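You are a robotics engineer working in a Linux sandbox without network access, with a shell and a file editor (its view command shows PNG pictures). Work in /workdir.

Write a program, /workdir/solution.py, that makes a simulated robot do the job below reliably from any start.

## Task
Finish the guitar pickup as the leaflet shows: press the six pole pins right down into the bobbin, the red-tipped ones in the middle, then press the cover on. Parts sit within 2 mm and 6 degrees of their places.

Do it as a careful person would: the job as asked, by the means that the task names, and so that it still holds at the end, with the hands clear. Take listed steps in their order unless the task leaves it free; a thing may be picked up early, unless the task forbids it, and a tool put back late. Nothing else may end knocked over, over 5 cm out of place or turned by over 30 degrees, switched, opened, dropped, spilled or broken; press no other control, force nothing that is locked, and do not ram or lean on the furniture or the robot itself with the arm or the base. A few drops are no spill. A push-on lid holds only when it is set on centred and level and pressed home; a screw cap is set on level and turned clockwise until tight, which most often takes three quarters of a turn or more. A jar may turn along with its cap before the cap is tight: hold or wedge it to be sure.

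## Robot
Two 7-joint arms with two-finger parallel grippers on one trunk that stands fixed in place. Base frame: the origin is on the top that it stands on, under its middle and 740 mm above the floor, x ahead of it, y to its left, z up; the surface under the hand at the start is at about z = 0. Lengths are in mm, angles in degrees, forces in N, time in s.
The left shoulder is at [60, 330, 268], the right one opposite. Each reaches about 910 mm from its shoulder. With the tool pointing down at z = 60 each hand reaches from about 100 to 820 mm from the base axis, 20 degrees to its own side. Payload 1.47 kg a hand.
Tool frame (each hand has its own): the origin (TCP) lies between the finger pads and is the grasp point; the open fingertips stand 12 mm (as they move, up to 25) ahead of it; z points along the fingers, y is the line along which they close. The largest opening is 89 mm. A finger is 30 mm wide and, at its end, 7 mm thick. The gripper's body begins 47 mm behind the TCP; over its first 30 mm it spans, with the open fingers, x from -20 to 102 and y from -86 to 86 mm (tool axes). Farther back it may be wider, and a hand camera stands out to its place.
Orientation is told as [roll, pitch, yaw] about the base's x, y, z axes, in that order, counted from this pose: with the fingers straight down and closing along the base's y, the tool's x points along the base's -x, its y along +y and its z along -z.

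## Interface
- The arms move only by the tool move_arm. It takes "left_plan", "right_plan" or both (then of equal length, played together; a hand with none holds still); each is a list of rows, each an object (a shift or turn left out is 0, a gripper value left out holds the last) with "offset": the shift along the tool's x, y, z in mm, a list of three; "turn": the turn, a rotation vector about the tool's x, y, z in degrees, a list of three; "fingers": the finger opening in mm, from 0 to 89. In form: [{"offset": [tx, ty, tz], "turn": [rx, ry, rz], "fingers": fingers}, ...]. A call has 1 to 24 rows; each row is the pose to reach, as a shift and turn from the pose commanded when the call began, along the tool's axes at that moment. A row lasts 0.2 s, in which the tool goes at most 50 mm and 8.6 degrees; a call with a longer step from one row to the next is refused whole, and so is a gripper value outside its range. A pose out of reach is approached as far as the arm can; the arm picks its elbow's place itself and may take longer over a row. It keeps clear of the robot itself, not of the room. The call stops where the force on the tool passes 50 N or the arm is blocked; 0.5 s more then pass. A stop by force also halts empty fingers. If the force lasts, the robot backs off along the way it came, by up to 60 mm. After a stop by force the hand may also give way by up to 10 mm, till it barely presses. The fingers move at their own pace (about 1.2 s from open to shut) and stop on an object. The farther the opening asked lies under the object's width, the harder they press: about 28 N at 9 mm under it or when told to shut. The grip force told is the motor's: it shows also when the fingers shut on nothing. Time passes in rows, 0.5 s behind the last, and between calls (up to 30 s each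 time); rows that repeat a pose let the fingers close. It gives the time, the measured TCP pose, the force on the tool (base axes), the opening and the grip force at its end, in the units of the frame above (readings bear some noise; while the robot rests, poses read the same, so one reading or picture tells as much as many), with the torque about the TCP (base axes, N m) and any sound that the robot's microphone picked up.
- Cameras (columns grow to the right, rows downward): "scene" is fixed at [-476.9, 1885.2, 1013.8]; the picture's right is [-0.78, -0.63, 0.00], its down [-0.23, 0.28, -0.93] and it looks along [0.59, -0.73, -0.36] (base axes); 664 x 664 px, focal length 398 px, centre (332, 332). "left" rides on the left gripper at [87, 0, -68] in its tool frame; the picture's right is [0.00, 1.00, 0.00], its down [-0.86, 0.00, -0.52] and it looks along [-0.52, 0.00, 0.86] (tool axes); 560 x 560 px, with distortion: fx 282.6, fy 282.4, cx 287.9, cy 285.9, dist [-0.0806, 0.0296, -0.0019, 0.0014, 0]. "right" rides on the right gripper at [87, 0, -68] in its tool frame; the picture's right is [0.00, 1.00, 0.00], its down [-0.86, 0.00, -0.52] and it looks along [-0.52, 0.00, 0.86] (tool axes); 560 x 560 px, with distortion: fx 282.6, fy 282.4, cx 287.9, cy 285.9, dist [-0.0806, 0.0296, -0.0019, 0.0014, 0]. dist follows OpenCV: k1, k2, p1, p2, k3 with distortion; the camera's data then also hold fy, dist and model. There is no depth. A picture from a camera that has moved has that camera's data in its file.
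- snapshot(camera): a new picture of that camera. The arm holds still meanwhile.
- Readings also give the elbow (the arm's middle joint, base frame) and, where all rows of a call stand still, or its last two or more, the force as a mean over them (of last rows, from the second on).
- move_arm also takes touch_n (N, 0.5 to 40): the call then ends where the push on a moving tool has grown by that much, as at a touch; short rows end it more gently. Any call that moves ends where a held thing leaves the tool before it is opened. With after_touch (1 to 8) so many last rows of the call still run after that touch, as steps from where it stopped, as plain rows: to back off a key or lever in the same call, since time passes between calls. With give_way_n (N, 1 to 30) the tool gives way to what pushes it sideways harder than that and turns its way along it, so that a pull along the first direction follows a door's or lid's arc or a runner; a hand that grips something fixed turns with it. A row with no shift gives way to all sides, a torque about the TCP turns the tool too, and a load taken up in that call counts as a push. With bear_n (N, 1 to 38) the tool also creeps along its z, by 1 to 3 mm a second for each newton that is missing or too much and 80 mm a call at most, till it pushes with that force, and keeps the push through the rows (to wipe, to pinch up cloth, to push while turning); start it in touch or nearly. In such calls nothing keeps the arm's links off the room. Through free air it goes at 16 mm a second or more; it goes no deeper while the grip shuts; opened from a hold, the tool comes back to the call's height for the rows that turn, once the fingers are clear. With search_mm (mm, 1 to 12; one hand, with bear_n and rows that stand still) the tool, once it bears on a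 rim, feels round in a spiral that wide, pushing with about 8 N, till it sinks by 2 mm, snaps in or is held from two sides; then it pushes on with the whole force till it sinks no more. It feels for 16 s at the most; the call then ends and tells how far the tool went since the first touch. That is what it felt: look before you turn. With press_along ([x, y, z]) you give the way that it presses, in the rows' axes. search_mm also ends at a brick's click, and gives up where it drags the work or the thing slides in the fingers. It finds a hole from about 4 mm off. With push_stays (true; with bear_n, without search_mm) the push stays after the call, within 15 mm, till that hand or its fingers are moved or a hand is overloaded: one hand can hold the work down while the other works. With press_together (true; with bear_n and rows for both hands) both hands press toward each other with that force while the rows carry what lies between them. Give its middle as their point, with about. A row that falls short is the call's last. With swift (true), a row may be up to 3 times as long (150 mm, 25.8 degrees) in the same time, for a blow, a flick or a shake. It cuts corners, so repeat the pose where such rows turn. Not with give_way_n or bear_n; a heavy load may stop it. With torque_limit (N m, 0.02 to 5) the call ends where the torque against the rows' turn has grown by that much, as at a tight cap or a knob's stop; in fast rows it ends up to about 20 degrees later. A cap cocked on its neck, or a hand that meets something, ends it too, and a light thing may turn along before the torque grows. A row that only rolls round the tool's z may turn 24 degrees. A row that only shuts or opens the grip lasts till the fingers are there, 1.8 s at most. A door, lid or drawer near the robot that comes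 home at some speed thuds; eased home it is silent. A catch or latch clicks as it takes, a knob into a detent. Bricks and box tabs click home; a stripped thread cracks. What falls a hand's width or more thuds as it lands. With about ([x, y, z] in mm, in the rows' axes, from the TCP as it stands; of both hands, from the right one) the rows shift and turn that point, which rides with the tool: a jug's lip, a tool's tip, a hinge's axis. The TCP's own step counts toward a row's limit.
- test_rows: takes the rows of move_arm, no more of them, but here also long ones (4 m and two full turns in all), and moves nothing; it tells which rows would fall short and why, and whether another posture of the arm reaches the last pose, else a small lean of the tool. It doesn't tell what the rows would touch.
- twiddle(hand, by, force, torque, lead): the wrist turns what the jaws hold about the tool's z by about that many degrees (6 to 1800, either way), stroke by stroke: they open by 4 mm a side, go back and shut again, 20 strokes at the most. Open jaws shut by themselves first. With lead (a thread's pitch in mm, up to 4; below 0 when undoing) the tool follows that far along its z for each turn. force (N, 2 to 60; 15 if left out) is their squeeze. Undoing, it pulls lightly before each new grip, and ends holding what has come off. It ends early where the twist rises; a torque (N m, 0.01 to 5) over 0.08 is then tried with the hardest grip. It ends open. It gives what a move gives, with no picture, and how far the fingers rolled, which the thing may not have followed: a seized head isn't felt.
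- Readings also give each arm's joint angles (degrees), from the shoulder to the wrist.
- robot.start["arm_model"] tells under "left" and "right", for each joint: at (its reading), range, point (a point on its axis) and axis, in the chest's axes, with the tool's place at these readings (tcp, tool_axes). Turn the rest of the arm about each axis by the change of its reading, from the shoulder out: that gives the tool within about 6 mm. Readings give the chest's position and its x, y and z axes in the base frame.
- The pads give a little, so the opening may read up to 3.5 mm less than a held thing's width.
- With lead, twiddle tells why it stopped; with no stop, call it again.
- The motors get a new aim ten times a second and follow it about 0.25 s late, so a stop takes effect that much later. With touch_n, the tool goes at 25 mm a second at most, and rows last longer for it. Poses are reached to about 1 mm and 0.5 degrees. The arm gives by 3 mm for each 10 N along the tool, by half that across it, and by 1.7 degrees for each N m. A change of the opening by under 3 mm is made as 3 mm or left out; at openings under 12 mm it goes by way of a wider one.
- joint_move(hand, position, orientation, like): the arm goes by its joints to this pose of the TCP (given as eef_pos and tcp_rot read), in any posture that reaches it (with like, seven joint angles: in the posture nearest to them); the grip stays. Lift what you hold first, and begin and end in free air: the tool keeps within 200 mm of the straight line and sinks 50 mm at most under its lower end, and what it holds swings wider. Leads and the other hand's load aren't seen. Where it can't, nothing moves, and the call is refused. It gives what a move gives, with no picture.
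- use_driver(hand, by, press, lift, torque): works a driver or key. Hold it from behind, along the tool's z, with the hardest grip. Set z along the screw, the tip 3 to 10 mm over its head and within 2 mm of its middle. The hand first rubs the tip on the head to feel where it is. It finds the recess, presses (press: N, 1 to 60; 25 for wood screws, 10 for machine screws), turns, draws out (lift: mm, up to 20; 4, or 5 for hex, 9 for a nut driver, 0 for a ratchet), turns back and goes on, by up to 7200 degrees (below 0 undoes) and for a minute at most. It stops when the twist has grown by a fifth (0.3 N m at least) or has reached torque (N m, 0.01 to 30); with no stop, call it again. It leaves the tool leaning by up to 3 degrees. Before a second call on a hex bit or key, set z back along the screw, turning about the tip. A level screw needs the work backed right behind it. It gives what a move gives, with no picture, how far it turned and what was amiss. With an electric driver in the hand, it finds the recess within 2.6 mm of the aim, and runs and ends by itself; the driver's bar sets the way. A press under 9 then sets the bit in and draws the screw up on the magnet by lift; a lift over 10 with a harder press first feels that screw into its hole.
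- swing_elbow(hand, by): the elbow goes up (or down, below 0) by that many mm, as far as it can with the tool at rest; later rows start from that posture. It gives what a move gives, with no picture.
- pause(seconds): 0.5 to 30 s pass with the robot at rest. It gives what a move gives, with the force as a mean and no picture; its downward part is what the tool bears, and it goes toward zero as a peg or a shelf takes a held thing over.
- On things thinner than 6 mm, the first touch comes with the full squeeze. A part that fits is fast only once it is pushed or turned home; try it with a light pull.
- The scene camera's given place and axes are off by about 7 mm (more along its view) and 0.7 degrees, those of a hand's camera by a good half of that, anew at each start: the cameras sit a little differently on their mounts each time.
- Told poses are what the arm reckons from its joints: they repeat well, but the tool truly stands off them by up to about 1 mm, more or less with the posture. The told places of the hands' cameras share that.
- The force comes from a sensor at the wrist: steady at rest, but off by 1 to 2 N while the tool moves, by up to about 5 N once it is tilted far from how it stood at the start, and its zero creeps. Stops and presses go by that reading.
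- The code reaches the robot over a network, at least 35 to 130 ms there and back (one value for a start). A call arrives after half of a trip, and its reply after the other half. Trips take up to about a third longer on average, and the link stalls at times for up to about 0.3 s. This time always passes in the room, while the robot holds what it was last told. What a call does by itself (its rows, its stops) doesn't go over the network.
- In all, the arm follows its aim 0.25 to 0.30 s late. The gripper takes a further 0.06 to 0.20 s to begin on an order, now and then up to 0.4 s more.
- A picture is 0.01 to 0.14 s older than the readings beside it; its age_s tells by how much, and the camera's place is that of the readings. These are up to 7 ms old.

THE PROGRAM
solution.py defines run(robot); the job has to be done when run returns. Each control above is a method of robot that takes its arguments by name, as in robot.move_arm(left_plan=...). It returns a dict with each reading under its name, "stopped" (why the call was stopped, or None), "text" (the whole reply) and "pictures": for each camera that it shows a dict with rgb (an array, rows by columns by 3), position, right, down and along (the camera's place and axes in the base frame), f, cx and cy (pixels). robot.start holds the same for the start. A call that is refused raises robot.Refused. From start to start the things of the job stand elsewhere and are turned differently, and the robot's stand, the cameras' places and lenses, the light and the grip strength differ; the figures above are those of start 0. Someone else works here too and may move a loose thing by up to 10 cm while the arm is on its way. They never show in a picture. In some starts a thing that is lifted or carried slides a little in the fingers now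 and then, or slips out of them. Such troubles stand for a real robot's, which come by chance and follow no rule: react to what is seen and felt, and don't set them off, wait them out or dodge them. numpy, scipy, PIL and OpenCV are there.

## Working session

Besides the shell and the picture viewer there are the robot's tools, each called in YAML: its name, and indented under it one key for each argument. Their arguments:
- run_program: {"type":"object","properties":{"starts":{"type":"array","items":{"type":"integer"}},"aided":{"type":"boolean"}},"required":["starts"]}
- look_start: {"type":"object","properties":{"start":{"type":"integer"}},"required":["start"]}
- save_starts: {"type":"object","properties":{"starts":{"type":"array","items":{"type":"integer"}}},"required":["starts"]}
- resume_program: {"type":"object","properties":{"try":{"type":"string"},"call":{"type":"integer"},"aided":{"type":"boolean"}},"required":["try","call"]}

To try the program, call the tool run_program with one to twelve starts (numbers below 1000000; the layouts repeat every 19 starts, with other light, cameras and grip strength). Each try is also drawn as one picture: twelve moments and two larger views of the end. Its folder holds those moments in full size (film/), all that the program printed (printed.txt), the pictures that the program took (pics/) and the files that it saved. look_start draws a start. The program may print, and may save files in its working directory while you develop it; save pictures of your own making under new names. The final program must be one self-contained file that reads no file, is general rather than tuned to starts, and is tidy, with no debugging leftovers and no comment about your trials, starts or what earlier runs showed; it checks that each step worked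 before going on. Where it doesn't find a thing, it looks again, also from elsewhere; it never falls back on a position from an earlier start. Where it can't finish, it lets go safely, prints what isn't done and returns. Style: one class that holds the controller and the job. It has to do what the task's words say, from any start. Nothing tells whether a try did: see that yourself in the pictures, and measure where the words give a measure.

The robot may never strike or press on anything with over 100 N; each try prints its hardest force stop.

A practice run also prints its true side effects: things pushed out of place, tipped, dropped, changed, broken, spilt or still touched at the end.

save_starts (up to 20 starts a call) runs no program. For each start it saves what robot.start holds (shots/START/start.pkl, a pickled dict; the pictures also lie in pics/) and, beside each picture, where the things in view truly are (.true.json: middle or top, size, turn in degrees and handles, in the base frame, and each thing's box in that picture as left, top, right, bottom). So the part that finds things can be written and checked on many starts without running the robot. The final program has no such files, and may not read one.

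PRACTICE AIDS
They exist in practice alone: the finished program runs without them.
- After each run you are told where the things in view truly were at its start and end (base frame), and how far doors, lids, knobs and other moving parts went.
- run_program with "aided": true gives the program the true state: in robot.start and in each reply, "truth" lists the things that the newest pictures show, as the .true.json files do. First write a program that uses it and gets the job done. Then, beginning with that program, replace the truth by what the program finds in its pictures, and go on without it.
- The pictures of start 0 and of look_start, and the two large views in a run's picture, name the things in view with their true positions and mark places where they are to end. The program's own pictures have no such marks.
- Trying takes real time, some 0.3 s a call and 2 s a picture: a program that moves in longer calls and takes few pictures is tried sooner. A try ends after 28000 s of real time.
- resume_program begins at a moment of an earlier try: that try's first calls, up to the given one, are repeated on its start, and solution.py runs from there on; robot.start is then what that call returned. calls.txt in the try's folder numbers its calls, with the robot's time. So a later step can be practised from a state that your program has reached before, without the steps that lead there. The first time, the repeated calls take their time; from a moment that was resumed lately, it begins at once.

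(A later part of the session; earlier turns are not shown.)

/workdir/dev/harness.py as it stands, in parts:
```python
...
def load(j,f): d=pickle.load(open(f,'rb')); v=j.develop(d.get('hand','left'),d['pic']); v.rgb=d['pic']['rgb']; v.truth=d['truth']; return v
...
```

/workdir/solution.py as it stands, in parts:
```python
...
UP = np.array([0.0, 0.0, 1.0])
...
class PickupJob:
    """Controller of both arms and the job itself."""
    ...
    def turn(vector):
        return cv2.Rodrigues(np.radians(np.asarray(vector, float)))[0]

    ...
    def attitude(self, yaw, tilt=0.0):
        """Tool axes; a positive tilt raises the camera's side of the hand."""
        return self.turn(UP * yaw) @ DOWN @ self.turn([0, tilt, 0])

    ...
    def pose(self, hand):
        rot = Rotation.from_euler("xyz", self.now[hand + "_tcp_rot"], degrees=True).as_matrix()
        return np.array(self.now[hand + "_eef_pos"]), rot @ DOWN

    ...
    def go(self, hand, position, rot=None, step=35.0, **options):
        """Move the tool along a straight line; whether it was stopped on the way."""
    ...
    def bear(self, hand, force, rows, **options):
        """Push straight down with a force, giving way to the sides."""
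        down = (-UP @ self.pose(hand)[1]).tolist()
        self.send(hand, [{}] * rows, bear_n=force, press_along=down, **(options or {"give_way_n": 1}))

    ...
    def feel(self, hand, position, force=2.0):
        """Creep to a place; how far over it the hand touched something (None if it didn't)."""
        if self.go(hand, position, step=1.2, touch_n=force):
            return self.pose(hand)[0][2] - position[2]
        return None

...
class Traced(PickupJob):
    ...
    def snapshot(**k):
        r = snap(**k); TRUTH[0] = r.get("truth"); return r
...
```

```bash
cd /workdir; grep -E " (41[5-9]|42[0-3])\.[0-9]" runs/024_start59/calls.txt | tr '\n' ';'; cat src/[a-y]_*.py > solution.py; cat >> solution.py <<'E'
import pickle
np.set_printoptions(precision=1, suppress=True)
def run(robot):
    if "arm_model" not in robot.start: robot.start["arm_model"] = pickle.load(open("/workdir/shots/2/start.pkl", "rb"))["arm_model"]
    robot.start["pictures"] = pickle.load(open("/workdir/shots/2/start.pkl", "rb"))["pictures"]
    j = PickupJob(robot)
    p0 = np.array([224.6, -14., 75.9]); rot = j.attitude(-80.1, -22)
    n = [0]
    def show(tag, pic=True):
        l = j.now
        p, R = j.pose("left")
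        out = ""
        if pic:
            r = robot.snapshot(camera="left"); n[0] += 1
            pickle.dump({"pic": dict(r["pictures"]["left"])}, open("p%03d.pkl" % n[0], "wb"))
            out = [(t["centre"], t["tilt"]) for t in r["truth"] if "plain" in t["name"] and t["centre"][2] > 44]
        print(tag, (p - p0) @ j.turn(UP * 100), l["left_contact_force"], out)
    show("hover")
    X = j.turn(UP * 100)[:, 0]
    for dx in (0, 1, 2, 3, -1):
        j.go("left", p0 + X * dx + UP * 4, rot, step=3)
        j.feel("left", p0 + X * dx - UP * 6, 1.5); show("dx %d" % dx, dx == 2)
        j.bear("left", 3, 12); show("  bear3")
        j.go("left", j.pose("left")[0] + UP * 10, step=3)
E
```

```text
202 415.4 s joint_move;203 415.5 s snapshot;204 417.9 s joint_move;205 418.9 s move_arm;206 420.8 s move_arm;207 423.4 s move_arm;
```

```bash
cd /workdir; ls; wc -l src/*; cat src/a_head.py src/b_geo.py src/e_arm.py
```

```text
__pycache__
dev
mont.py
pics
runs
shots
solution.py
src
start0
tab.py
   58 src/a_head.py
   30 src/b_geo.py
  107 src/c_see.py
  203 src/d_find.py
  199 src/e_arm.py
  171 src/f_look.py
  112 src/g_grasp.py
  264 src/h_job.py
   61 src/z_debug.py
 1205 total
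"""Finish a guitar pickup: press six pole pins into the bobbin, then press the cover on.

Lengths are in mm, angles in degrees and forces in N, all in the robot's base frame.
A step that doesn't work raises RuntimeError; the job then looks at the scene anew.
"""
from contextlib import suppress
from itertools import chain, product
from types import SimpleNamespace as Thing

import cv2
import numpy as np
from scipy.optimize import least_squares
from scipy.spatial.transform import Rotation

UP = np.array([0.0, 0.0, 1.0])
DOWN = np.diag([-1.0, 1.0, -1.0])           # tool axes with the fingers straight down
FEET = np.array([[60, 330], [60, -330], [0, 0]])   # of the arms and of the mast
FINGER_ROW = 310                            # the fingers hide the picture from this row on
SAFE = 110.0                                # height of the fingertips on the way between places
LEAN = 68.0                                 # tilt of the hand that takes a lying pin by its end
LEAN_YAW = 80.0                             # where it leans to: left, over the bare table
PARK = {"left": ([300, 540, 300], 60), "right": ([300, -540, 300], -60)}
TIP = 24.3                                  # fingertips ahead of the TCP, jaws nearly shut

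BOARD = np.array([380.0, 170.0, 10.0])      # length, width and height of the parts
BLOCK = np.array([130.0, 70.0, 22.0])
BOBBIN = np.array([84.0, 22.0, 15.0])
HOLDER = np.array([70.0, 64.0, 8.0])
COVER = np.array([72.0, 20.0, 14.0])
COVER_HOME = 48.5                           # height of its top when it is pressed on
PIN_WIDTH = 6.0
PIN_LENGTH = {"plain": 17.0, "red": 19.0}
BEVELS = (0.88, 0.33)                       # of a pin's lower and upper end
HOLDER_DEPTH = 5.0                          # of the holes that the pins stand in
HOLES = 10.4 * (np.arange(6) - 2.5)         # along the bobbin and the cover
ORDER = [(2, "red"), (3, "red"), (1, "plain"), (4, "plain"), (0, "plain"), (5, "plain")]
GREEN = np.array([-0.27, -0.06])            # tints (red over green, blue over both) in white light
STEEL = np.array([0.03, -0.06])


class PickupJob:
    """Controller of both arms and the job itself."""

    def __init__(self, robot):
        self.robot, self.now = robot, robot.start
        self.model = robot.start["arm_model"]
        self.chest = np.array(robot.start["chest position"])
        self.mounts = {hand: np.zeros(6) for hand in PARK}
        self.first_views = {hand: (self.develop(hand, robot.start["pictures"][hand]), *self.pose(hand)) for hand in PARK}
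        self.casts = {hand: np.zeros(2, np.float32) for hand in PARK}
        self.calibrated, self.parked = set(), set()
        self.board = self.holder = self.block = self.cover = self.leaflet = None
        self.shapes = {}
        self.held = self.last_place = None      # the part in hand; where it was last put
        self.filled = [False] * len(HOLES)
        self.pins_home, self.cover_home = 0, False
        self.setbacks, self.chance = 0, np.random.default_rng(0)

    # ------------------------------------------------------------------ geometry

    @staticmethod
    def turn(vector):
        return cv2.Rodrigues(np.radians(np.asarray(vector, float)))[0]

    @staticmethod
    def angles(rot):
        return Rotation.from_matrix(rot).as_rotvec(degrees=True)

    @staticmethod
    def heading(vector):
        return np.degrees(np.arctan2(vector[1], vector[0]))

    def attitude(self, yaw, tilt=0.0):
        """Tool axes; a positive tilt raises the camera's side of the hand."""
        return self.turn(UP * yaw) @ DOWN @ self.turn([0, tilt, 0])

    def box(self, place, top, yaw, size, **more):
        """An upright box, given by the middle of its top face."""
        return Thing(top=np.array([place[0], place[1], top]), yaw=yaw, axes=self.turn(UP * yaw),
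                     size=np.array(size, float), **more)

    @staticmethod
    def outside(box, points, flat=False):
        """Distance of points from a box (flat: from its outline), below zero inside it."""
        beyond = np.abs((points - box.top) @ box.axes + UP * box.size[2] / 2) - box.size / 2
        beyond = beyond[..., :2] if flat else beyond
        return np.linalg.norm(np.maximum(beyond, 0), axis=-1) + np.minimum(beyond.max(-1), 0)

    # ------------------------------------------------------------------ the arms' reach and room

    def linkage(self, hand, joints):
        """Tool place, tool axes, joint axes and joint places for these joint angles."""
        model = self.model[hand]
        rot, shift, axes, points = np.eye(3), self.chest, [], []
        for axis, point, by in zip(np.array(model["axis"]), np.array(model["point"]), joints - model["at"]):
            axes.append(rot @ axis)
            points.append(rot @ point + shift)
            step = self.turn(axis * by)
            shift, rot = shift + rot @ (point - step @ point), rot @ step
        return rot @ model["tcp"] + shift, rot @ np.array(model["tool_axes"]).T, np.array(axes), np.array(points)

    def strain(self, hand, joints):
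        """How awkward a posture is, the slope of that, and its least room to a joint limit."""
        low, high = np.array(self.model[hand]["range"]).T
        excess = np.maximum(0, joints - high + 22) - np.maximum(0, low + 22 - joints)
        weight = np.array([0, 0, 1 / 60, 0, 1 / 200, 0, 0]) ** 2
        return (excess @ excess / 64 + weight @ joints ** 2, excess / 64 + weight * joints,
                min((joints - low).min(), (high - joints).min()))

    def solve(self, hand, position, rot, joints):
        """Inverse kinematics that spends the spare joint on keeping off the limits."""
        for count in range(50):
            reached, axes_now, axes, points = self.linkage(hand, joints)
            miss = np.r_[(position - reached) / 300, np.radians(self.angles(rot @ axes_now.T))]
            jacobian = np.vstack([np.cross(axes, reached - points).T / 300, axes.T])
            step = np.degrees(jacobian.T @ np.linalg.solve(jacobian @ jacobian.T + 1e-4 * np.eye(6), miss))
            if count < 40:
                spare = np.linalg.svd(jacobian)[2][-1]
                near, far = (self.strain(hand, q)[1] @ spare for q in (joints, joints + spare))
                step -= 0.7 * spare * np.clip(near / max(far - near, 3e-4), -8, 8)
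            joints = joints + step * min(1, 20 / max(np.abs(step).max(), 1e-9))
            if np.abs(step).max() < 0.1:
                break
        strain, _, room = self.strain(hand, joints)
        return strain if room > 4 and np.linalg.norm(miss) < 0.004 else np.inf, joints

    def posture(self, hand, position, rot):
        """The strain (infinite if out of reach) and joint angles of an easy posture for a pose."""
        side = 1 if hand == "left" else -1
        bearing = -side * self.heading(position - 247 * rot[:, 2] - self.chest - self.model[hand]["point"][0])
        roll = (bearing + side * (self.heading(rot[:, 1]) - 90)) % 360 - 180
        best = (np.inf, None)
        for swing in (0, -50, 50):
            start = np.array([bearing - swing, 0, swing, 130, 0, 50, roll])
            best = min(best, self.solve(hand, position, rot, start), key=lambda found: found[0])
            if best[0] < 2:
                break
        return best

    def trouble(self, hand, position, rot):
        """The strain of coming down to a pose from above."""
        return max(self.posture(hand, place, rot)[0] for place in (position, self.raised(position, rot)))

    @staticmethod
    def fingertip(opening):
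        """How far the fingertips stand ahead of the TCP; they swing back as the jaws open."""
        return TIP - 63 + np.sqrt(63 ** 2 - max(opening / 2 - 7.5, 0) ** 2)

    def hand_shape(self, opening):
        """Points on the surface of the hand, in the tool frame."""
        key = round(opening)
        if key not in self.shapes:
            tip, pad = self.fingertip(key), key / 2
            fingers = [((-15, pad, tip - 32), (15, pad + 7.2, tip), 3),
                       ((-8.5, pad + 7.2, tip - 32), (8.5, pad + 13.5, tip - 7.5), 4),
                       ((-15, pad, -47), (15, pad + 28, tip - 32), 10)]
            body = [((-20, 0, -77), (102, 86, -47), 20), ((-35, 0, -110), (115, 45, -77), 25),
                    ((-50, 0, -290), (50, 50, -110), 40)]
            half = []
            for low, high, step in fingers + body:
                grid = np.array(list(product(*(np.linspace(a, b, int((b - a) / step) + 2) for a, b in zip(low, high)))))
                half.append(grid[((grid == low) | (grid == high)).any(1)])
            self.shapes[key] = np.vstack([np.vstack(half), np.vstack(half) * [1, -1, 1]])
        return self.shapes[key]

    def room(self, position, rot, opening, boxes):
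        """The least distance between the hand and some boxes."""
        points = position + self.hand_shape(opening) @ rot.T
        return min((self.outside(box, points).min() for box in boxes if box), default=np.inf)

    def obstacles(self, floor, pins=()):
        """All that rises over a floor; every hole of the holder counts as taken."""
        rack = [self.box(hole, hole[2] - HOLDER_DEPTH + PIN_LENGTH["red"], self.holder.yaw, [6.5, 6.5, 14])
                for hole in self.holder_holes()]
        boxes = [*self.stands(), *rack, *pins, self.cover, self.leaflet]
        return [box for box in boxes if box and box.top[2] > floor + 1]

    # ------------------------------------------------------------------ moving

    def pose(self, hand):
        rot = Rotation.from_euler("xyz", self.now[hand + "_tcp_rot"], degrees=True).as_matrix()
        return np.array(self.now[hand + "_eef_pos"]), rot @ DOWN

    def opening(self, hand):
        return self.now[hand + "_opening"]

    def check_hold(self):
        if self.held and abs(self.opening(self.held.hand) - self.held.width) > 3:
            name, self.held = self.held.name, None
            raise RuntimeError(f"the {name} left the fingers")

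    def send(self, hand, rows, **options):
        """Run some rows; whether they were stopped early."""
        self.now = self.robot.move_arm(**{hand + "_plan": rows}, **options)
        if self.held and "held thing left" in (self.now["stopped"] or ""):
            self.now = self.robot.pause(seconds=0.6)
        self.check_hold()
        return bool(self.now["stopped"])

    def go(self, hand, position, rot=None, step=35.0, **options):
        """Move the tool along a straight line; whether it was stopped on the way."""
        while True:
            here, axes = self.pose(hand)
            shift = (position - here) @ axes
            twist = np.zeros(3) if rot is None else self.angles(axes.T @ rot)
            count = int(max(np.linalg.norm(shift) / step, np.linalg.norm(twist) / 7)) + 1
            rows = [{"offset": (shift * (i + 1) / count).tolist(), "turn": (twist * (i + 1) / count).tolist()}
                    for i in range(min(count, 23))]
            stopped = self.send(hand, rows + rows[-1:], **options)
            if stopped or count <= 23:
                return stopped
            if np.linalg.norm(self.pose(hand)[0] - here) < step and np.linalg.norm(twist) < 7:
                raise RuntimeError("the arm doesn't get there")

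    def grip(self, hand, opening):
        if abs(self.opening(hand) - opening) > 1.2:
            self.send(hand, [{"fingers": float(opening)}])

    def bear(self, hand, force, rows, **options):
        """Push straight down with a force, giving way to the sides."""
        down = (-UP @ self.pose(hand)[1]).tolist()
        self.send(hand, [{}] * rows, bear_n=force, press_along=down, **(options or {"give_way_n": 1}))

    def lowest(self, position, rot):
        return (position + self.hand_shape(14) @ rot.T)[:, 2].min()

    def raised(self, position, rot, height=SAFE):
        return position + UP * max(0.0, height - self.lowest(position, rot))

    def lift(self, hand):
        here, rot = self.pose(hand)
        if self.lowest(here, rot) < SAFE - 5:
            self.go(hand, self.raised(here, rot), step=20)

    def swing(self, hand, position, rot, joints):
        self.now = self.robot.joint_move(
            hand=hand, position=np.asarray(position, float).tolist(), like=joints.tolist(),
            orientation=Rotation.from_matrix(rot @ DOWN).as_euler("xyz", degrees=True).tolist())
        self.check_hold()
        if np.linalg.norm(self.pose(hand)[0] - position) > 6:
            raise RuntimeError("the arm was stopped on its way")

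    def way_is_free(self, hand, start, end):
        poses = [self.linkage(hand, start + (end - start) * share)[:2] for share in np.linspace(0.1, 0.9, 9)]
        return all(self.lowest(*pose) > 80 and self.room(*pose, 30, [self.leaflet]) > 8 for pose in poses)

    def travel(self, hand, position, rot):
        """Go by the joints to a pose in free air, with the other arm out of the way."""
        for other in sorted(set(PARK) - self.parked - {hand}):
            self.park(other)
        self.parked.discard(hand)
        self.cross(hand, position, rot)

    def cross(self, hand, position, rot):
        self.lift(hand)
        strain, joints = self.posture(hand, position, rot)
        if strain == np.inf:
            raise RuntimeError("a pose is out of reach")
        if self.way_is_free(hand, np.array(self.now[hand + "_joint angles"]), joints):
            with suppress(self.robot.Refused):
                return self.swing(hand, position, rot, joints)
        for place, axes in (self.pose(hand), (position, rot)):
            high = np.array([min(place[0], 300), place[1], 300])
            strain, between = self.posture(hand, high, axes)
            if strain < np.inf and place[2] < 280:
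                with suppress(self.robot.Refused):
                    self.swing(hand, high, axes, between)
        return self.swing(hand, position, rot, joints)

    def park(self, hand):
        position, yaw = PARK[hand]
        self.cross(hand, np.array(position, float), self.attitude(yaw))
        self.parked.add(hand)

    def descend(self, hand, position, rot, gap):
        """Come down to a pose that is gap under where the hand stops, feeling for surprises."""
        hover = position + UP * gap
        self.go(hand, self.raised(hover, rot, 78), rot)
        if self.go(hand, hover, rot, step=5, touch_n=6):
            raise RuntimeError("something is in the way of the hand")

    def feel(self, hand, position, force=2.0):
        """Creep to a place; how far over it the hand touched something (None if it didn't)."""
        if self.go(hand, position, step=1.2, touch_n=force):
            return self.pose(hand)[0][2] - position[2]
        return None
```

```bash
cd /workdir; cat src/f_look.py src/g_grasp.py
```

```text
    # ------------------------------------------------------------------ looking

    def look(self, hand, place, height, yaws=(), tilt=8.0):
        """A picture with the camera at a height over a place; None if the hand can't get there."""
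        side = 1 if hand == "left" else -1
        for yaw in [*yaws, *(side * np.array([0, 30, 60, -30, 90, 180, 135, -60, -90]))]:
            rot = self.attitude(yaw, tilt)
            position = np.array([place[0], place[1], height]) - rot @ self.eye(hand)
            if self.room(position, rot, 30, [self.leaflet]) > 15 and self.posture(hand, position, rot)[0] < 5:
                with suppress(self.robot.Refused):
                    self.travel(hand, position, rot)
                    return self.picture(hand)
        return None

    def picture(self, hand):
        return self.develop(hand, self.robot.snapshot(camera=hand)["pictures"][hand])

    def peering_pose(self, end, outward):
        """The pose in which the left camera looks at the end of a lying pin from a few cm."""
        rot = self.attitude(self.heading(-outward), -35)
        position = end + (0.9 * outward + UP) * 32 - rot @ self.eye("left")
        under = (position + self.hand_shape(89) @ rot.T)[:, 2].min() - end[2] + PIN_WIDTH / 2
        return position + (0.9 * outward + UP) * max(0.0, 7 - under), rot

    def tell_ends(self, pin, others):
        """Look at both ends of a lying plain pin, if there is room, and point its box to the upper one."""
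        ways = (pin.axes[:, 0], -pin.axes[:, 0])
        ends = [pin.top - UP * PIN_WIDTH / 2 + way * pin.size[0] / 2 for way in ways]
        poses = [self.peering_pose(end, way) for end, way in zip(ends, ways)]
        boxes = self.obstacles(pin.top[2] - PIN_WIDTH, others)
        if any(self.room(*pose, 89, boxes) < 5 or self.trouble("left", *pose) > 8 for pose in poses):
            return pin
        scores = []
        for (position, rot), end, way in zip(poses, ends, ways):
            self.travel("left", self.raised(position, rot), rot)
            self.grip("left", 89)
            self.descend("left", position, rot, 0)
            scores.append(self.bluntness(self.picture("left"), end, way))
        if abs(scores[0] - scores[1]) < 0.4:
            return pin
        return self.box(pin.top, pin.top[2], pin.yaw + 180 * np.argmax(scores), pin.size,
                        kind=pin.kind, standing=False, pointed=True)

    def overviews(self):
        """Pictures of the whole table, from one place after another."""
        for place in ((240, -90), (240, -260), (260, 90), (330, -100), (170, -60)):
            view = self.look("left", place, 380)
            if view:
                yield view

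    def survey(self):
        """Find the board, the block, the leaflet and the cover."""
        for view in self.overviews():
            board = self.find_board(view)
            self.board = board or self.board
            block = board and self.find_block(view)
            if block:
                break
        else:
            raise RuntimeError("the board and the bobbin are not to be seen")
        self.keep_block(block)
        if not self.leaflet:
            self.leaflet = self.find_leaflet(self.look("left", (200, self.board.top[1]), 380, tilt=-14) or view)
        self.calibrate("left")
        self.board = self.find_board(view) or self.board
        ends = [self.box(self.board.top + sign * self.board.axes @ [130, 10, 0], BOARD[2] + HOLDER[2],
                         self.board.yaw, HOLDER) for sign in (1, -1)]
        self.holder = max(ends, key=lambda end: np.median(self.plan(view, end.top, end.axes, (50, 50), 2).red))
        self.note_cover(view)
        self.measure_block()

    def note_cover(self, view):
        cover = self.find_cover(view)
        self.cover = cover and self.box(cover.top, BOARD[2] + COVER[1], cover.yaw, [*cover.size[:2], 30])

    def keep_block(self, block):
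        """Take a new pose of the block, keeping its ends named as they were."""
        old = self.block.yaw if self.block else 0.0
        self.block = self.box(block.top, block.top[2], old + (block.yaw - old + 90) % 180 - 90, BLOCK)

    def calibrate(self, hand):
        """Find how a hand's camera sits on its mount, from views of the block all round."""
        if hand in self.calibrated:
            return
        shots = [(0, 220, 10), (90, 260, 4), (180, 220, 10), (270, 240, 16), (45, 300, 0)]
        views = [self.look(hand, self.block.top, height, [yaw, yaw + 30, yaw - 30], tilt) for yaw, height, tilt in shots]
        corners = np.array(list(product((-0.5, 0.5), (-0.5, 0.5), [0]))) * BLOCK
        guess = np.r_[np.zeros(6), self.block.top[:2], self.block.yaw]

        def misfit(x):
            self.mounts[hand] = x[:6]
            points = np.array([*x[6:8], self.block.top[2]]) + corners @ self.turn(UP * x[8]).T
            errors = [(self.project(view, points) - pixels).ravel() / 0.4 for view, pixels in seen]
            return np.concatenate([*errors, x[:3] / 3.5, x[3:6] / 0.35])

        self.mounts[hand] = np.zeros(6)
        for _ in range(2):
            seen = []
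            for view in filter(None, views):
                block = self.find_block(view)
                block = block and self.fit_edges(view, block, self.steeliness)
                if block:
                    self.keep_block(block)
                    seen.append((view, self.project(view, block.top + block.scale * corners @ self.block.axes.T)))
            fit = least_squares(misfit, guess)
            self.mounts[hand] = fit.x[:6]
        if len(seen) < 4 or np.sqrt(np.mean(fit.fun ** 2)) > 1.8:
            self.mounts[hand] = np.zeros(6)
            raise RuntimeError("the views of the block don't agree")
        self.calibrated.add(hand)

    def measure_block(self, yaws=()):
        """Measure the block from straight above; the picture that it was measured in."""
        for _ in range(4):
            view = self.look("left", self.block.top, 232, yaws)
            block = view and self.find_block(view)
            if not block:
                block = next(filter(None, map(self.find_block, self.overviews())), None)
            elif np.linalg.norm((block.top - self.camera(view)[0])[:2]) < 20:
                block = self.fit_edges(view, block, self.steeliness)
                if block:
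                    self.keep_block(block)
                    self.filled = [self.hole_light(view, index) > -0.15 for index in range(len(HOLES))]
                    return view
            if block:
                self.keep_block(block)
        raise RuntimeError("the block can't be measured")

    def hand_for(self, place):
        """The left hand where it reaches down to a place with ease, else the one that does it better."""
        def strain(hand):
            return min(self.posture(hand, np.array([place[0], place[1], 30]), self.attitude(yaw))[0] for yaw in (60, 240))
        hand = "left" if strain("left") < 3 else min(PARK, key=strain)
        self.calibrate(hand)
        return hand

    def free_spots(self):
        """Places on the bare table, left of the board, to lay parts down and take them anew; the best first."""
        poses = [(UP * 30, self.attitude(LEAN_YAW, tilt)) for tilt in (0, LEAN)]

        def crowding(spot):
            room = min(self.room(spot + above, rot, 89, [self.leaflet]) for above, rot in poses)
            return max(0, 125 - self.outside(self.board, spot)) + max(0, 20 - room)
        spots = [np.array([x, y, 0.0]) for y in (340, 380, 420, 290, 240) for x in (345, 320)]
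        return sorted((spot for spot in spots if self.outside(self.board, spot) > 35), key=crowding)

    def locate_pin(self, kind):
        """Look for a pin of that kind: the pin seen from close by, the other pins and the hand for it."""
        places = [(self.holder.top, 270), (self.free_spots()[0], 270), (self.block.top, 232),
                  *((self.board.top + [x, y, 0], 300) for y in (120, -80, -260, 300) for x in (70, -70))]
        if self.last_place is not None:
            places = [(self.last_place, None), (self.last_place, 270), *places]
        for place, height in places:
            rough = [place]
            if height:
                view = self.look("left", place, height)
                if view and place is self.holder.top:
                    self.holder = self.fit_edges(view, self.holder, lambda strip: strip.red) or self.holder
                pins = [pin for pin in (self.find_pins(view) if view else []) if pin.kind == kind]
                if place is self.last_place:
                    pins = [pin for pin in pins if np.linalg.norm(pin.top - place) < 130]
                rough = [pin.top for pin in sorted(pins, key=lambda pin: not pin.standing)]
            for top in rough:
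                hand = self.hand_for(top)
                close = self.look(hand, top, top[2] + 170, [] if height else [LEAN_YAW])
                pins = sorted(self.find_pins(close) if close else [], key=lambda pin: np.linalg.norm(pin.top - top))
                if pins and pins[0].kind == kind and np.linalg.norm((pins[0].top - top)[:2]) < 25:
                    self.last_place = pins[0].top
                    return pins[0], pins[1:], hand
        raise RuntimeError(f"no {kind} pin is to be seen")

    # ------------------------------------------------------------------ taking and laying down

    def grip_at(self, point, rot, opening, cost, **more):
        """A way to take something, with a point of the fingers (tool frame: contact) put at a place."""
        contact = more.pop("contact", [0, 0, self.fingertip(opening)])
        return Thing(position=point - rot @ contact, rot=rot, opening=opening, cost=cost, **more)

    def flat_grips(self, pin):
        """Ways to take a lying pin from above: by its sides or its ends, askew or off centre if need be."""
        length, floor = pin.size[0], pin.top - UP * (PIN_WIDTH - 1.3)
        for turned, width, depth, skews, reach in ((0, PIN_WIDTH, length, (0, -11, 11, -22, 22), 18),
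                                                   (90, length, PIN_WIDTH, (0, -9, 9), 12)):
            for skew, play, slide, flip in product(skews, (7, 3.5), range(-reach, reach + 1, 3), (0, 180)):
                rot = self.attitude(pin.yaw + turned + skew + flip)
                opening = width * np.cos(np.radians(skew)) + depth * np.sin(np.radians(abs(skew))) + play
                cost = 0.04 * abs(slide) + 0.05 * abs(skew) + turned / 150 + (7 - play) / 7
                yield self.grip_at(floor + slide * rot[:, 0], rot, opening, cost, width=width, skew=skew)

    def leaning_grips(self, pin):
        """The way, if any, to take a lying pin by its upper end with the corners of the fingers."""
        if pin.pointed and abs((pin.yaw - LEAN_YAW + 180) % 360 - 180) < 30:
            corner = pin.top + pin.axes[:, 0] * (pin.size[0] / 2 - 5) - UP * (PIN_WIDTH - 1.3)
            yield self.grip_at(corner, self.attitude(pin.yaw, LEAN), 14, 0, contact=[-15, 0, TIP], width=PIN_WIDTH)

    def upright_grips(self, pin):
        for yaw in (0, 90, 180, 270):
            yield self.grip_at(pin.top - UP * 6, self.attitude(pin.yaw + yaw), 14, 0, width=PIN_WIDTH)

    def best_grip(self, hand, grips, boxes, least):
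        """The grip with the most room and the least cost that the arm can reach."""
        grips = list(grips)
        near = [box for box in boxes if grips and self.outside(box, grips[0].position) < 300]
        for grip in grips:
            grip.room = self.room(grip.position, grip.rot, grip.opening, near)
            grip.cost += 0.3 * self.setbacks * self.chance.random()
        grips = sorted((grip for grip in grips if grip.room >= least), key=lambda grip: grip.cost - min(grip.room, 3))
        rated = []
        for grip in grips[:24]:
            strain = self.trouble(hand, grip.position, grip.rot)
            if strain < 1:
                return grip
            rated.append((strain / 4 + grip.cost - min(grip.room, 3), grip))
        rating, grip = min(rated, key=lambda pair: pair[0], default=(np.inf, None))
        return grip if rating < np.inf else None

    def take(self, hand, grip, name, to_floor):
        """Shut the fingers on a part; to_floor, they first feel for what it lies on. The TCP's pose then."""
        self.travel(hand, self.raised(grip.position, grip.rot), grip.rot)
        self.grip(hand, grip.opening)
        self.descend(hand, grip.position, grip.rot, 10)
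        early = self.feel(hand, grip.position - UP * (3.0 if to_floor else 0.0))
        if early is not None and early > (4.8 if to_floor else 2.0):
            raise RuntimeError(f"the fingers met something beside the {name}")
        self.send(hand, [{"fingers": max(0.0, grip.width - 10)}])
        self.send(hand, [{}])
        if abs(self.opening(hand) - grip.width) > 2.5:
            self.send(hand, [{"fingers": float(grip.opening)}])
            raise RuntimeError(f"the fingers didn't get the {name}")
        self.held = Thing(name=name, hand=hand, width=self.opening(hand))
        return self.pose(hand)

    def release(self, by):
        held, self.held = self.held, None
        self.send(held.hand, [{"fingers": min(89.0, held.width + by)}])

    def lay_down(self, yaws, tilt=0.0):
        """Lay the held part on a free spot, with the hand at the first of these yaws that it can reach."""
        hand = self.held.hand
        for yaw, spot in product([*yaws, *(LEAN_YAW + np.array([0, 180, 90, -90]))], self.free_spots()):
            rot = self.attitude(yaw, tilt)
            position = spot - rot @ self.held.middle
            position -= UP * self.lowest(position, rot)
            if self.room(position, rot, 30, [self.leaflet, self.board]) > 10 and self.trouble(hand, position, rot) < 6:
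                break
        self.travel(hand, self.raised(position, rot), rot)
        self.last_place = spot
        self.go(hand, position + UP * 32, rot)
        self.feel(hand, position - UP * 2)
        if self.held.name == "cover":
            self.bear(hand, 3, 5)
        self.release(9)
        self.go(hand, self.pose(hand)[0] + UP * 20, step=8)
        self.lift(hand)

    def shove_block(self, hand, pin, others):
        """Slide the block a little, so that the fingers get at a pin that lies close to it."""
        block, plans = self.block, []
        for distance, yaw in product((18, 32), block.yaw + np.array([0, 90, 180, 270])):
            way = self.turn(UP * yaw)[:, 0]
            self.block = self.box(block.top + way * distance, block.top[2], block.yaw, BLOCK)
            rim = self.block.top + np.array(list(product(np.linspace(-0.5, 0.5, 27), np.linspace(-0.5, 0.5, 15), [0]))) \
                * BLOCK @ block.axes.T
            gap = min(self.outside(box, rim, flat=True).min() for box in filter(None, (self.holder, self.cover, pin, *others)))
            if gap > 2 and self.outside(self.board, self.block.top, flat=True) < -25:
                grip = self.best_grip(hand, self.flat_grips(pin), self.obstacles(pin.top[2] - PIN_WIDTH, others), 1.0)
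                if grip:
                    plans.append((grip.cost - min(grip.room, 3) + distance / 60, distance, yaw, way))
        self.block = block
        for _, distance, yaw, way in sorted(plans, key=lambda plan: plan[0]):
            behind = block.top - way * (np.abs(way @ block.axes) @ BLOCK / 2 + 11) - UP * 6.5
            grips = [self.grip_at(behind, self.attitude(yaw + side), 0, 0) for side in (90, -90)]
            push = self.best_grip("left", grips, self.obstacles(BOARD[2]), 2.0)
            if push:
                self.travel("left", self.raised(push.position, push.rot), push.rot)
                self.grip("left", 0)
                self.descend("left", push.position, push.rot, 0)
                self.go("left", push.position + way * (distance + 4), step=3, touch_n=20)
                self.go("left", self.pose("left")[0] - way * 4)
                self.measure_block()
                return True
        return False
```

```bash
cd /workdir; cat src/h_job.py src/z_debug.py; cat solution.py | tail -60
```

```text
    # ------------------------------------------------------------------ the pins

    def fetch_pin(self, kind):
        """Get a pin into the left hand so that it can be held upright, its tapered end down."""
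        name = kind + " pin"
        for _ in range(7):
            pin, others, hand = self.locate_pin(kind)
            if pin.standing:
                boxes = [*self.stands(), *others, self.cover, self.leaflet]
                grip = self.best_grip(hand, self.upright_grips(pin), filter(None, boxes), 0.0)
                if not grip:
                    raise RuntimeError(f"there is no room to take the {name}")
                position, rot = self.take(hand, grip, name, to_floor=False)
                self.hold_pin(pin.top - UP * pin.size[2], UP, pin.size[2], position, rot, 0.0)
                if hand == "left" and (kind == "red" or self.floor(pin.top) == self.holder.top[2]):
                    return
                self.lay_down([], LEAN)
                continue
            if hand == "left" and not pin.pointed:
                pin = self.tell_ends(pin, others)
            boxes = self.obstacles(pin.top[2] - PIN_WIDTH, others)
            grip = hand == "left" and self.best_grip(hand, self.leaning_grips(pin), boxes, 5.0)
            if grip:
                position, rot = self.take(hand, grip, name, to_floor=True)
                end = pin.top - pin.axes[:, 0] * pin.size[0] / 2
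                end[2] = self.lowest(position, rot) + PIN_WIDTH / 2
                self.hold_pin(end, pin.axes[:, 0], pin.size[0], position, rot, LEAN - 90)
                return
            grip = self.best_grip(hand, self.flat_grips(pin), boxes, 1.0)
            if not grip and self.shove_block(hand, pin, others):
                continue
            grip = grip or self.best_grip(hand, self.flat_grips(pin), boxes, -1.5)
            if not grip:
                raise RuntimeError(f"there is no room to take the {name}")
            position, rot = self.take(hand, grip, name, to_floor=True)
            self.held.middle, self.held.lie = (pin.top - position) @ rot, 0.0
            yaw = LEAN_YAW + self.heading(rot[:, 1]) - 90 - pin.yaw - grip.skew
            self.lay_down([yaw, yaw + 20, yaw - 20] if pin.pointed else [yaw, yaw + 180])
        raise RuntimeError(f"the {name} doesn't come to lie so that it can be taken")

    def hold_pin(self, end, upward, length, position, rot, tilt):
        """Note where the held pin's lower end is, and at which tilt of the hand it stands upright."""
        self.held.end = (end - position) @ rot * [1, 0, 1]
        self.held.middle = self.held.end + length / 2 * upward @ rot
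        self.held.tilt, self.held.lie = tilt, LEAN

    def easiest(self, place, contact, turns, tilt=0.0):
        """The easiest of some yaws, counted from the bobbin's, to put a point of the left hand at a place."""
        def cost(turn):
            rot = self.attitude(self.block.yaw + turn, tilt)
            position = place - rot @ contact
            crowding = max(0, 20 - self.room(position, rot, 14, [self.leaflet]))
            return self.trouble("left", position, rot) + crowding - 0.3 * rot[1, 1]
        return min(turns, key=cost)

    def come_over(self, target, contact, turns, tilt=0.0):
        """Measure the block and bring a point of the left hand high over target(); the pose to go down to."""
        turn = self.easiest(target(), contact, turns, tilt)
        self.measure_block([self.block.yaw + turn])
        turn = self.easiest(target(), contact, turns, tilt)
        rot = self.attitude(self.block.yaw + turn, tilt)
        position = target() - rot @ contact
        self.travel("left", self.raised(position, rot), rot)
        return position, rot

    def feed(self, position, rot, least, full):
        """Lower the held part from a pose at the mouth of its seat; whether it went at least so far in."""
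        def depth():
            return position[2] - self.pose("left")[0][2]

        self.descend("left", position, rot, 8)
        if self.feel("left", position - UP * (full + 7), 3.0) is None:
            return False
        if depth() < full:
            self.bear("left", 8, 12)
            if depth() < least:
                self.bear("left", 8, 4, search_mm=3.5)
            if depth() < full:
                self.bear("left", 10, 12)
            self.bear("left", 1, 4)
        return depth() >= least

    def set_pin(self, index, kind):
        """Fetch a pin and stand it in its hole."""
        self.fetch_pin(kind)
        turns = (90, -90) if self.held.tilt else (0, 180)
        for _ in range(2):
            position, rot = self.come_over(lambda: self.hole(index), self.held.end, turns, self.held.tilt)
            if self.feed(position, rot, 4.5, 6.0 if self.held.tilt else 7.0):
                self.last_place = None
                self.release(8)
                self.go("left", self.pose("left")[0] + UP * 20, step=8)
                return
        raise RuntimeError(f"the {kind} pin doesn't go into its hole")

    def ready_press(self, target, home, opening, turns):
        """Bring the fingertips over target(); the pose in which they have it down at the height home."""
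        self.lift("left")
        self.grip("left", opening)
        return self.come_over(lambda: np.array([*target()[:2], home]), [0, 0, TIP], turns)

    def press(self, name, position, rot):
        """Press a part down till it snaps home."""
        self.descend("left", position, rot, 18)
        if self.feel("left", position - UP * 3) is None:
            raise RuntimeError(f"the fingers don't feel the {name}")
        snapped = False
        for force in (22, 30, 38):
            self.bear("left", force, 16)
            snapped |= "snap" in self.now["text"]
            proud = self.pose("left")[0][2] - position[2]
            if snapped and proud < 1.2:
                break
        self.bear("left", 1, 6)
        self.lift("left")
        if proud > (2.5 if snapped else 1.2):
            raise RuntimeError(f"the {name} doesn't go right down")

    def fit_pin(self, index, kind):
        if not self.filled[index]:
            self.set_pin(index, kind)
        beside = np.sign(HOLES[index]) * 2.5     # keeps the fingers off the pin's neighbour
        pose = self.ready_press(lambda: self.hole(index) + beside * self.block.axes[:, 0],
                                self.block.top[2] + PIN_LENGTH[kind], 0, (90, -90))
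        if not self.filled[index]:
            raise RuntimeError(f"the {kind} pin isn't in its hole")
        self.press(kind + " pin", *pose)

    # ------------------------------------------------------------------ the cover

    def locate_cover(self):
        """The cover seen from close by, with how it lies, and the hand for it."""
        rough = (cover and cover.top for cover in map(self.find_cover, self.overviews()))
        for top in chain([self.last_place, self.cover and self.cover.top], rough):
            if top is not None:
                hand = self.hand_for(top)
                view = self.look(hand, top, 200)
                cover = view and self.find_cover(view)
                if cover and np.linalg.norm((cover.top - top)[:2]) > 20:
                    hand = self.hand_for(cover.top)
                    view = self.look(hand, cover.top, 200)
                    cover = view and self.find_cover(view)
                if cover:
                    return self.read_cover(view, cover), hand
        raise RuntimeError("the cover is not to be seen")

    def read_cover(self, view, outline):
        """How the cover lies: upright, inverted, on its side, askew over an edge, or on the bobbin."""
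        along, across = outline.axes.T[:2]
        middle = self.come_to_rest(view, outline.top, COVER[2])
        floors = [self.floor(middle + u * along + v * across) for u, v in product((-32, -4, 4, 32), (-4, 4))]
        floor = min(floors[2:6])
        if floor < max(floors) and floor < self.bobbin().top[2]:
            return self.box(middle, np.mean(floors) + COVER[2], outline.yaw, COVER, lie="askew")
        best = (0.6, "side", floor + COVER[1], None)
        for lie, level in (("upright", floor + COVER[2]), ("inverted", floor + 1.5), ("seated", COVER_HOME + 1)):
            score, holes = self.find_holes(view, self.lift_to(view, outline.top, level), outline.axes, 5)
            misfit = abs(np.polyfit(HOLES, holes @ along, 1)[0] - 1)
            if misfit < 0.03 and score > best[0]:
                best = (score, lie, max(level, floor + COVER[2]) if lie == "inverted" else level, holes)
        _, lie, top, holes = best
        if holes is None:
            lie = "side" if outline.size[1] < 19 else "askew"
            return self.box(self.lift_to(view, outline.top, top), top, outline.yaw, COVER, lie=lie)
        return self.box(holes.mean(0), top, self.heading(HOLES @ holes), COVER, lie=lie)

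    def closed_side(self, hand, cover):
        """The direction in which the face with the holes points, of a cover that lies on its side."""
        scores = []
        for sign in (1, -1):
            out = sign * cover.axes[:, 1]
            view = self.look(hand, cover.top + 85 * out, 190, [self.heading(-out)], tilt=-5)
            face = cover.top + out * COVER[2] / 2 - UP * COVER[1] / 2
            scores.append(view and self.find_holes(view, face, np.c_[cover.axes[:, 0], UP], 3)[0] or 0)
            if scores[-1] > 0.7:
                return out
        return cover.axes[:, 1] * (1 if scores[0] > scores[1] else -1)

    def cover_grips(self, cover):
        """Ways to take the cover by its long sides."""
        width = COVER[2] if cover.lie == "side" else COVER[1]
        for flip, slide, depth, play in product((0, 180), range(-24, 25, 8), (9, 6), (16, 8)):
            rot = self.attitude(cover.yaw + flip)
            cost = abs(slide) / 20 + (9 - depth) / 4 + (16 - play) / 16
            yield self.grip_at(cover.top + slide * rot[:, 0] - UP * depth, rot, width + play, cost, width=width)

    def rolling_grips(self, cover, ways):
        """Ways to take the cover by its ends, so that a lean of the hand turns one of these ways up."""
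        width = COVER[2] if cover.lie == "side" else COVER[1]
        for way, tilt in product(ways, (-14, 0)):
            corner = cover.top - way * width / 2 - UP * 10
            yield self.grip_at(corner, self.attitude(self.heading(-way), tilt), 84, (tilt + 14) / 14,
                               contact=[-14, 0, self.fingertip(COVER[0])], width=COVER[0])

    def fetch_cover(self):
        """Get the cover upright into the left hand, unless it sits on the bobbin."""
        for _ in range(6):
            cover, hand = self.locate_cover()
            if cover.lie == "seated":
                return
            self.cover, grip = None, None
            boxes = self.obstacles(0)
            if hand == "left" and cover.lie in ("side", "inverted"):
                ways = [self.closed_side(hand, cover)] if cover.lie == "side" else [cover.axes[:, 1], -cover.axes[:, 1]]
                grip = self.best_grip(hand, self.rolling_grips(cover, ways), boxes, 2.0)
            rolling = bool(grip)
            grip = grip or self.best_grip(hand, self.cover_grips(cover), boxes, 0.5)
            if not grip:
                raise RuntimeError("there is no room to take the cover")
            position, rot = self.take(hand, grip, "cover", to_floor=False)
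            self.held.middle = (cover.top - position) @ rot * [1, 0, 1]
            self.held.lie = 0.0
            if hand == "left" and cover.lie == "upright":
                return
            if rolling:
                self.lay_down([LEAN_YAW], LEAN)
            else:
                self.lay_down([LEAN_YAW + 90, LEAN_YAW - 90])
        raise RuntimeError("the cover doesn't come to lie upright")

    def fit_cover(self):
        self.fetch_cover()
        for attempt in range(3):
            if not self.held:
                break
            if attempt == 2:
                raise RuntimeError("the cover doesn't go over the bobbin")
            position, rot = self.come_over(lambda: self.bobbin().top, self.held.middle + UP * COVER[2], (0, 180))
            if self.feed(position, rot, 8.0, 10.5):
                self.last_place = self.block.top
                self.release(10)
        self.press("cover", *self.ready_press(lambda: self.bobbin().top, COVER_HOME, 13, (0, 180)))
        self.cover_home = True

    # ------------------------------------------------------------------ the job

    def clear_hands(self):
        """Lift both hands and lay down what is still held."""
        for hand in PARK:
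            self.lift(hand)
        if self.held:
            self.lay_down([LEAN_YAW], self.held.lie)

    def run(self):
        for hand in PARK:
            self.go(hand, self.pose(hand)[0] + [-100, 0, 20])
        while not self.cover_home and self.setbacks < 8:
            try:
                self.clear_hands()
                self.survey()
                for index, kind in ORDER[self.pins_home:]:
                    self.fit_pin(index, kind)
                    self.pins_home, self.setbacks = self.pins_home + 1, 0
                self.fit_cover()
            except (RuntimeError, self.robot.Refused) as trouble:
                self.setbacks += 1
                print(f"Looking again: {trouble}.")
        self.clear_hands()
        if not self.cover_home:
            print(f"Not done: {len(ORDER) - self.pins_home} pins and the cover are not pressed home.")


def run(robot):
    PickupJob(robot).run()


# ---- development tracing
import pickle, time
np.set_printoptions(precision=1, suppress=True, linewidth=200)
class Traced(PickupJob):
    n = 0
    def log(self, *a):
        with open("trace.txt", "a") as f: print("%6.1f" % self.now["t"], *a, file=f)
    def state(self, hand, tag):
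        l = self.now
        extra = [x for x in l["text"].split("\n") if x.startswith(("heard", "hand out")) or "reach" in x]
        self.log("   ", tag, hand[0], l[hand + "_eef_pos"], l[hand + "_tcp_rot"], "F", l[hand + "_contact_force"], "op", l[hand + "_opening"], (l["stopped"] or "").replace("the force on the tool changed by as much as was asked", "TOUCH").replace(" (left hand)", "").replace("stopped in ", "").split("; the comm")[0][:110], extra or "")
    def send(self, hand, rows, **o):
        try: return super().send(hand, rows, **o)
        finally: self.state(hand, "mv%d%s" % (len(rows), "".join(" %s=%s" % (k[:4], v) for k, v in {**o, **{k: v for k, v in rows[0].items() if k == "fingers"}}.items() if k != "press_along")))
    def swing(self, hand, position, rot, joints):
        try: return super().swing(hand, position, rot, joints)
        finally: self.state(hand, "swing")
    def develop(self, hand, picture):
        if not hasattr(self, "held"): return super().develop(hand, picture)
        self.n += 1; self.log("pic", self.n, *moved())
        pickle.dump({"pic": dict(picture), "hand": hand, "truth": TRUTH[0], "world": {k: getattr(self, k) for k in ("mounts", "casts", "board", "holder", "block", "cover", "leaflet", "held")}}, open("p%03d.pkl" % self.n, "wb"))
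        return super().develop(hand, picture)
def brief(x):
    if isinstance(x, Thing): return "<" + " ".join("%s=%s" % (k, brief(v)) for k, v in vars(x).items() if k not in ("axes", "rot", "image", "focal", "dist", "centre", "size")) + ">"
    if isinstance(x, (tuple, list)): return "(" + ", ".join(map(brief, x)) + ")" if len(x) < 5 else "[%d]" % len(x)
    if isinstance(x, np.ndarray): return str(x) if x.ndim == 1 else "R"
    if isinstance(x, (float, np.floating)): return "%.2f" % x
    return "" if callable(x) or hasattr(x, "__next__") else str(x)
def traced(name):
    def call(self, *a, **k):
        try: r = getattr(PickupJob, name)(self, *a, **k)
        except Exception as e:
            self.log(name, "RAISED", e); raise
        self.log(name, brief([x for x in a if not isinstance(x, list)]), "->", brief(r), *([self.mounts[a[0]].round(2).tolist()] if name == "calibrate" else [brief(self.block), [round(float(self.hole_light(r, i)), 2) for i in range(6)]] if name == "measure_block" else []))
        return r
    setattr(Traced, name, call)
for name in "survey locate_pin best_grip take lay_down shove_block feel feed press fit_pin locate_cover closed_side fit_cover measure_block find_leaflet bluntness tell_ends".split(): traced(name)
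TRUTH, KNOWN = [None], []
def moved():
    out = []
    for t in TRUTH[0] or []:
        if not any(u["name"] == t["name"] and np.linalg.norm(np.subtract(u["centre"], t["centre"])) < 2.5 for u in KNOWN):
            KNOWN.append(t); out.append("%s%s y%d t%d;" % (t["name"][:5] if "pickup" not in t["name"][:6] else t["name"][7:11], [int(c) for c in t["centre"]], t["yaw"], t["tilt"]))
    return out
def spy(robot):
    snap = robot.snapshot
    def snapshot(**k):
        r = snap(**k); TRUTH[0] = r.get("truth"); return r
    robot.snapshot = snapshot
def run(robot):
    spy(robot)
    job = Traced(robot); t = time.process_time()
    try: job.run()
    finally:
        job.log("END", job.mounts, "cpu", time.process_time() - t)
    try:
        job.look("left", job.block.top, 260)
        job.log("FINAL", [(t["name"][:5], t["centre"], t["tilt"]) for t in TRUTH[0] or []])
    except Exception as e: job.log("no final look", e)
            if self.feed(position, rot, 8.0, 10.5):
                self.last_place = self.block.top
                self.release(10)
        self.press("cover", *self.ready_press(lambda: self.bobbin().top, COVER_HOME, 13, (0, 180)))
        self.cover_home = True

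    # ------------------------------------------------------------------ the job

    def clear_hands(self):
        """Lift both hands and lay down what is still held."""
        for hand in PARK:
            self.lift(hand)
        if self.held:
            self.lay_down([LEAN_YAW], self.held.lie)

    def run(self):
        for hand in PARK:
            self.go(hand, self.pose(hand)[0] + [-100, 0, 20])
        while not self.cover_home and self.setbacks < 8:
            try:
                self.clear_hands()
                self.survey()
                for index, kind in ORDER[self.pins_home:]:
                    self.fit_pin(index, kind)
                    self.pins_home, self.setbacks = self.pins_home + 1, 0
                self.fit_cover()
            except (RuntimeError, self.robot.Refused) as trouble:
                self.setbacks += 1
                print(f"Looking again: {trouble}.")
        self.clear_hands()
        if not self.cover_home:
            print(f"Not done: {len(ORDER) - self.pins_home} pins and the cover are not pressed home.")


def run(robot):
    PickupJob(robot).run()
import pickle
np.set_printoptions(precision=1, suppress=True)
def run(robot):
    if "arm_model" not in robot.start: robot.start["arm_model"] = pickle.load(open("/workdir/shots/2/start.pkl", "rb"))["arm_model"]
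    robot.start["pictures"] = pickle.load(open("/workdir/shots/2/start.pkl", "rb"))["pictures"]
    j = PickupJob(robot)
    p0 = np.array([224.6, -14., 75.9]); rot = j.attitude(-80.1, -22)
    n = [0]
    def show(tag, pic=True):
        l = j.now
        p, R = j.pose("left")
        out = ""
        if pic:
            r = robot.snapshot(camera="left"); n[0] += 1
            pickle.dump({"pic": dict(r["pictures"]["left"])}, open("p%03d.pkl" % n[0], "wb"))
            out = [(t["centre"], t["tilt"]) for t in r["truth"] if "plain" in t["name"] and t["centre"][2] > 44]
        print(tag, (p - p0) @ j.turn(UP * 100), l["left_contact_force"], out)
    show("hover")
    X = j.turn(UP * 100)[:, 0]
    for dx in (0, 1, 2, 3, -1):
        j.go("left", p0 + X * dx + UP * 4, rot, step=3)
        j.feel("left", p0 + X * dx - UP * 6, 1.5); show("dx %d" % dx, dx == 2)
        j.bear("left", 3, 12); show("  bear3")
        j.go("left", j.pose("left")[0] + UP * 10, step=3)
```

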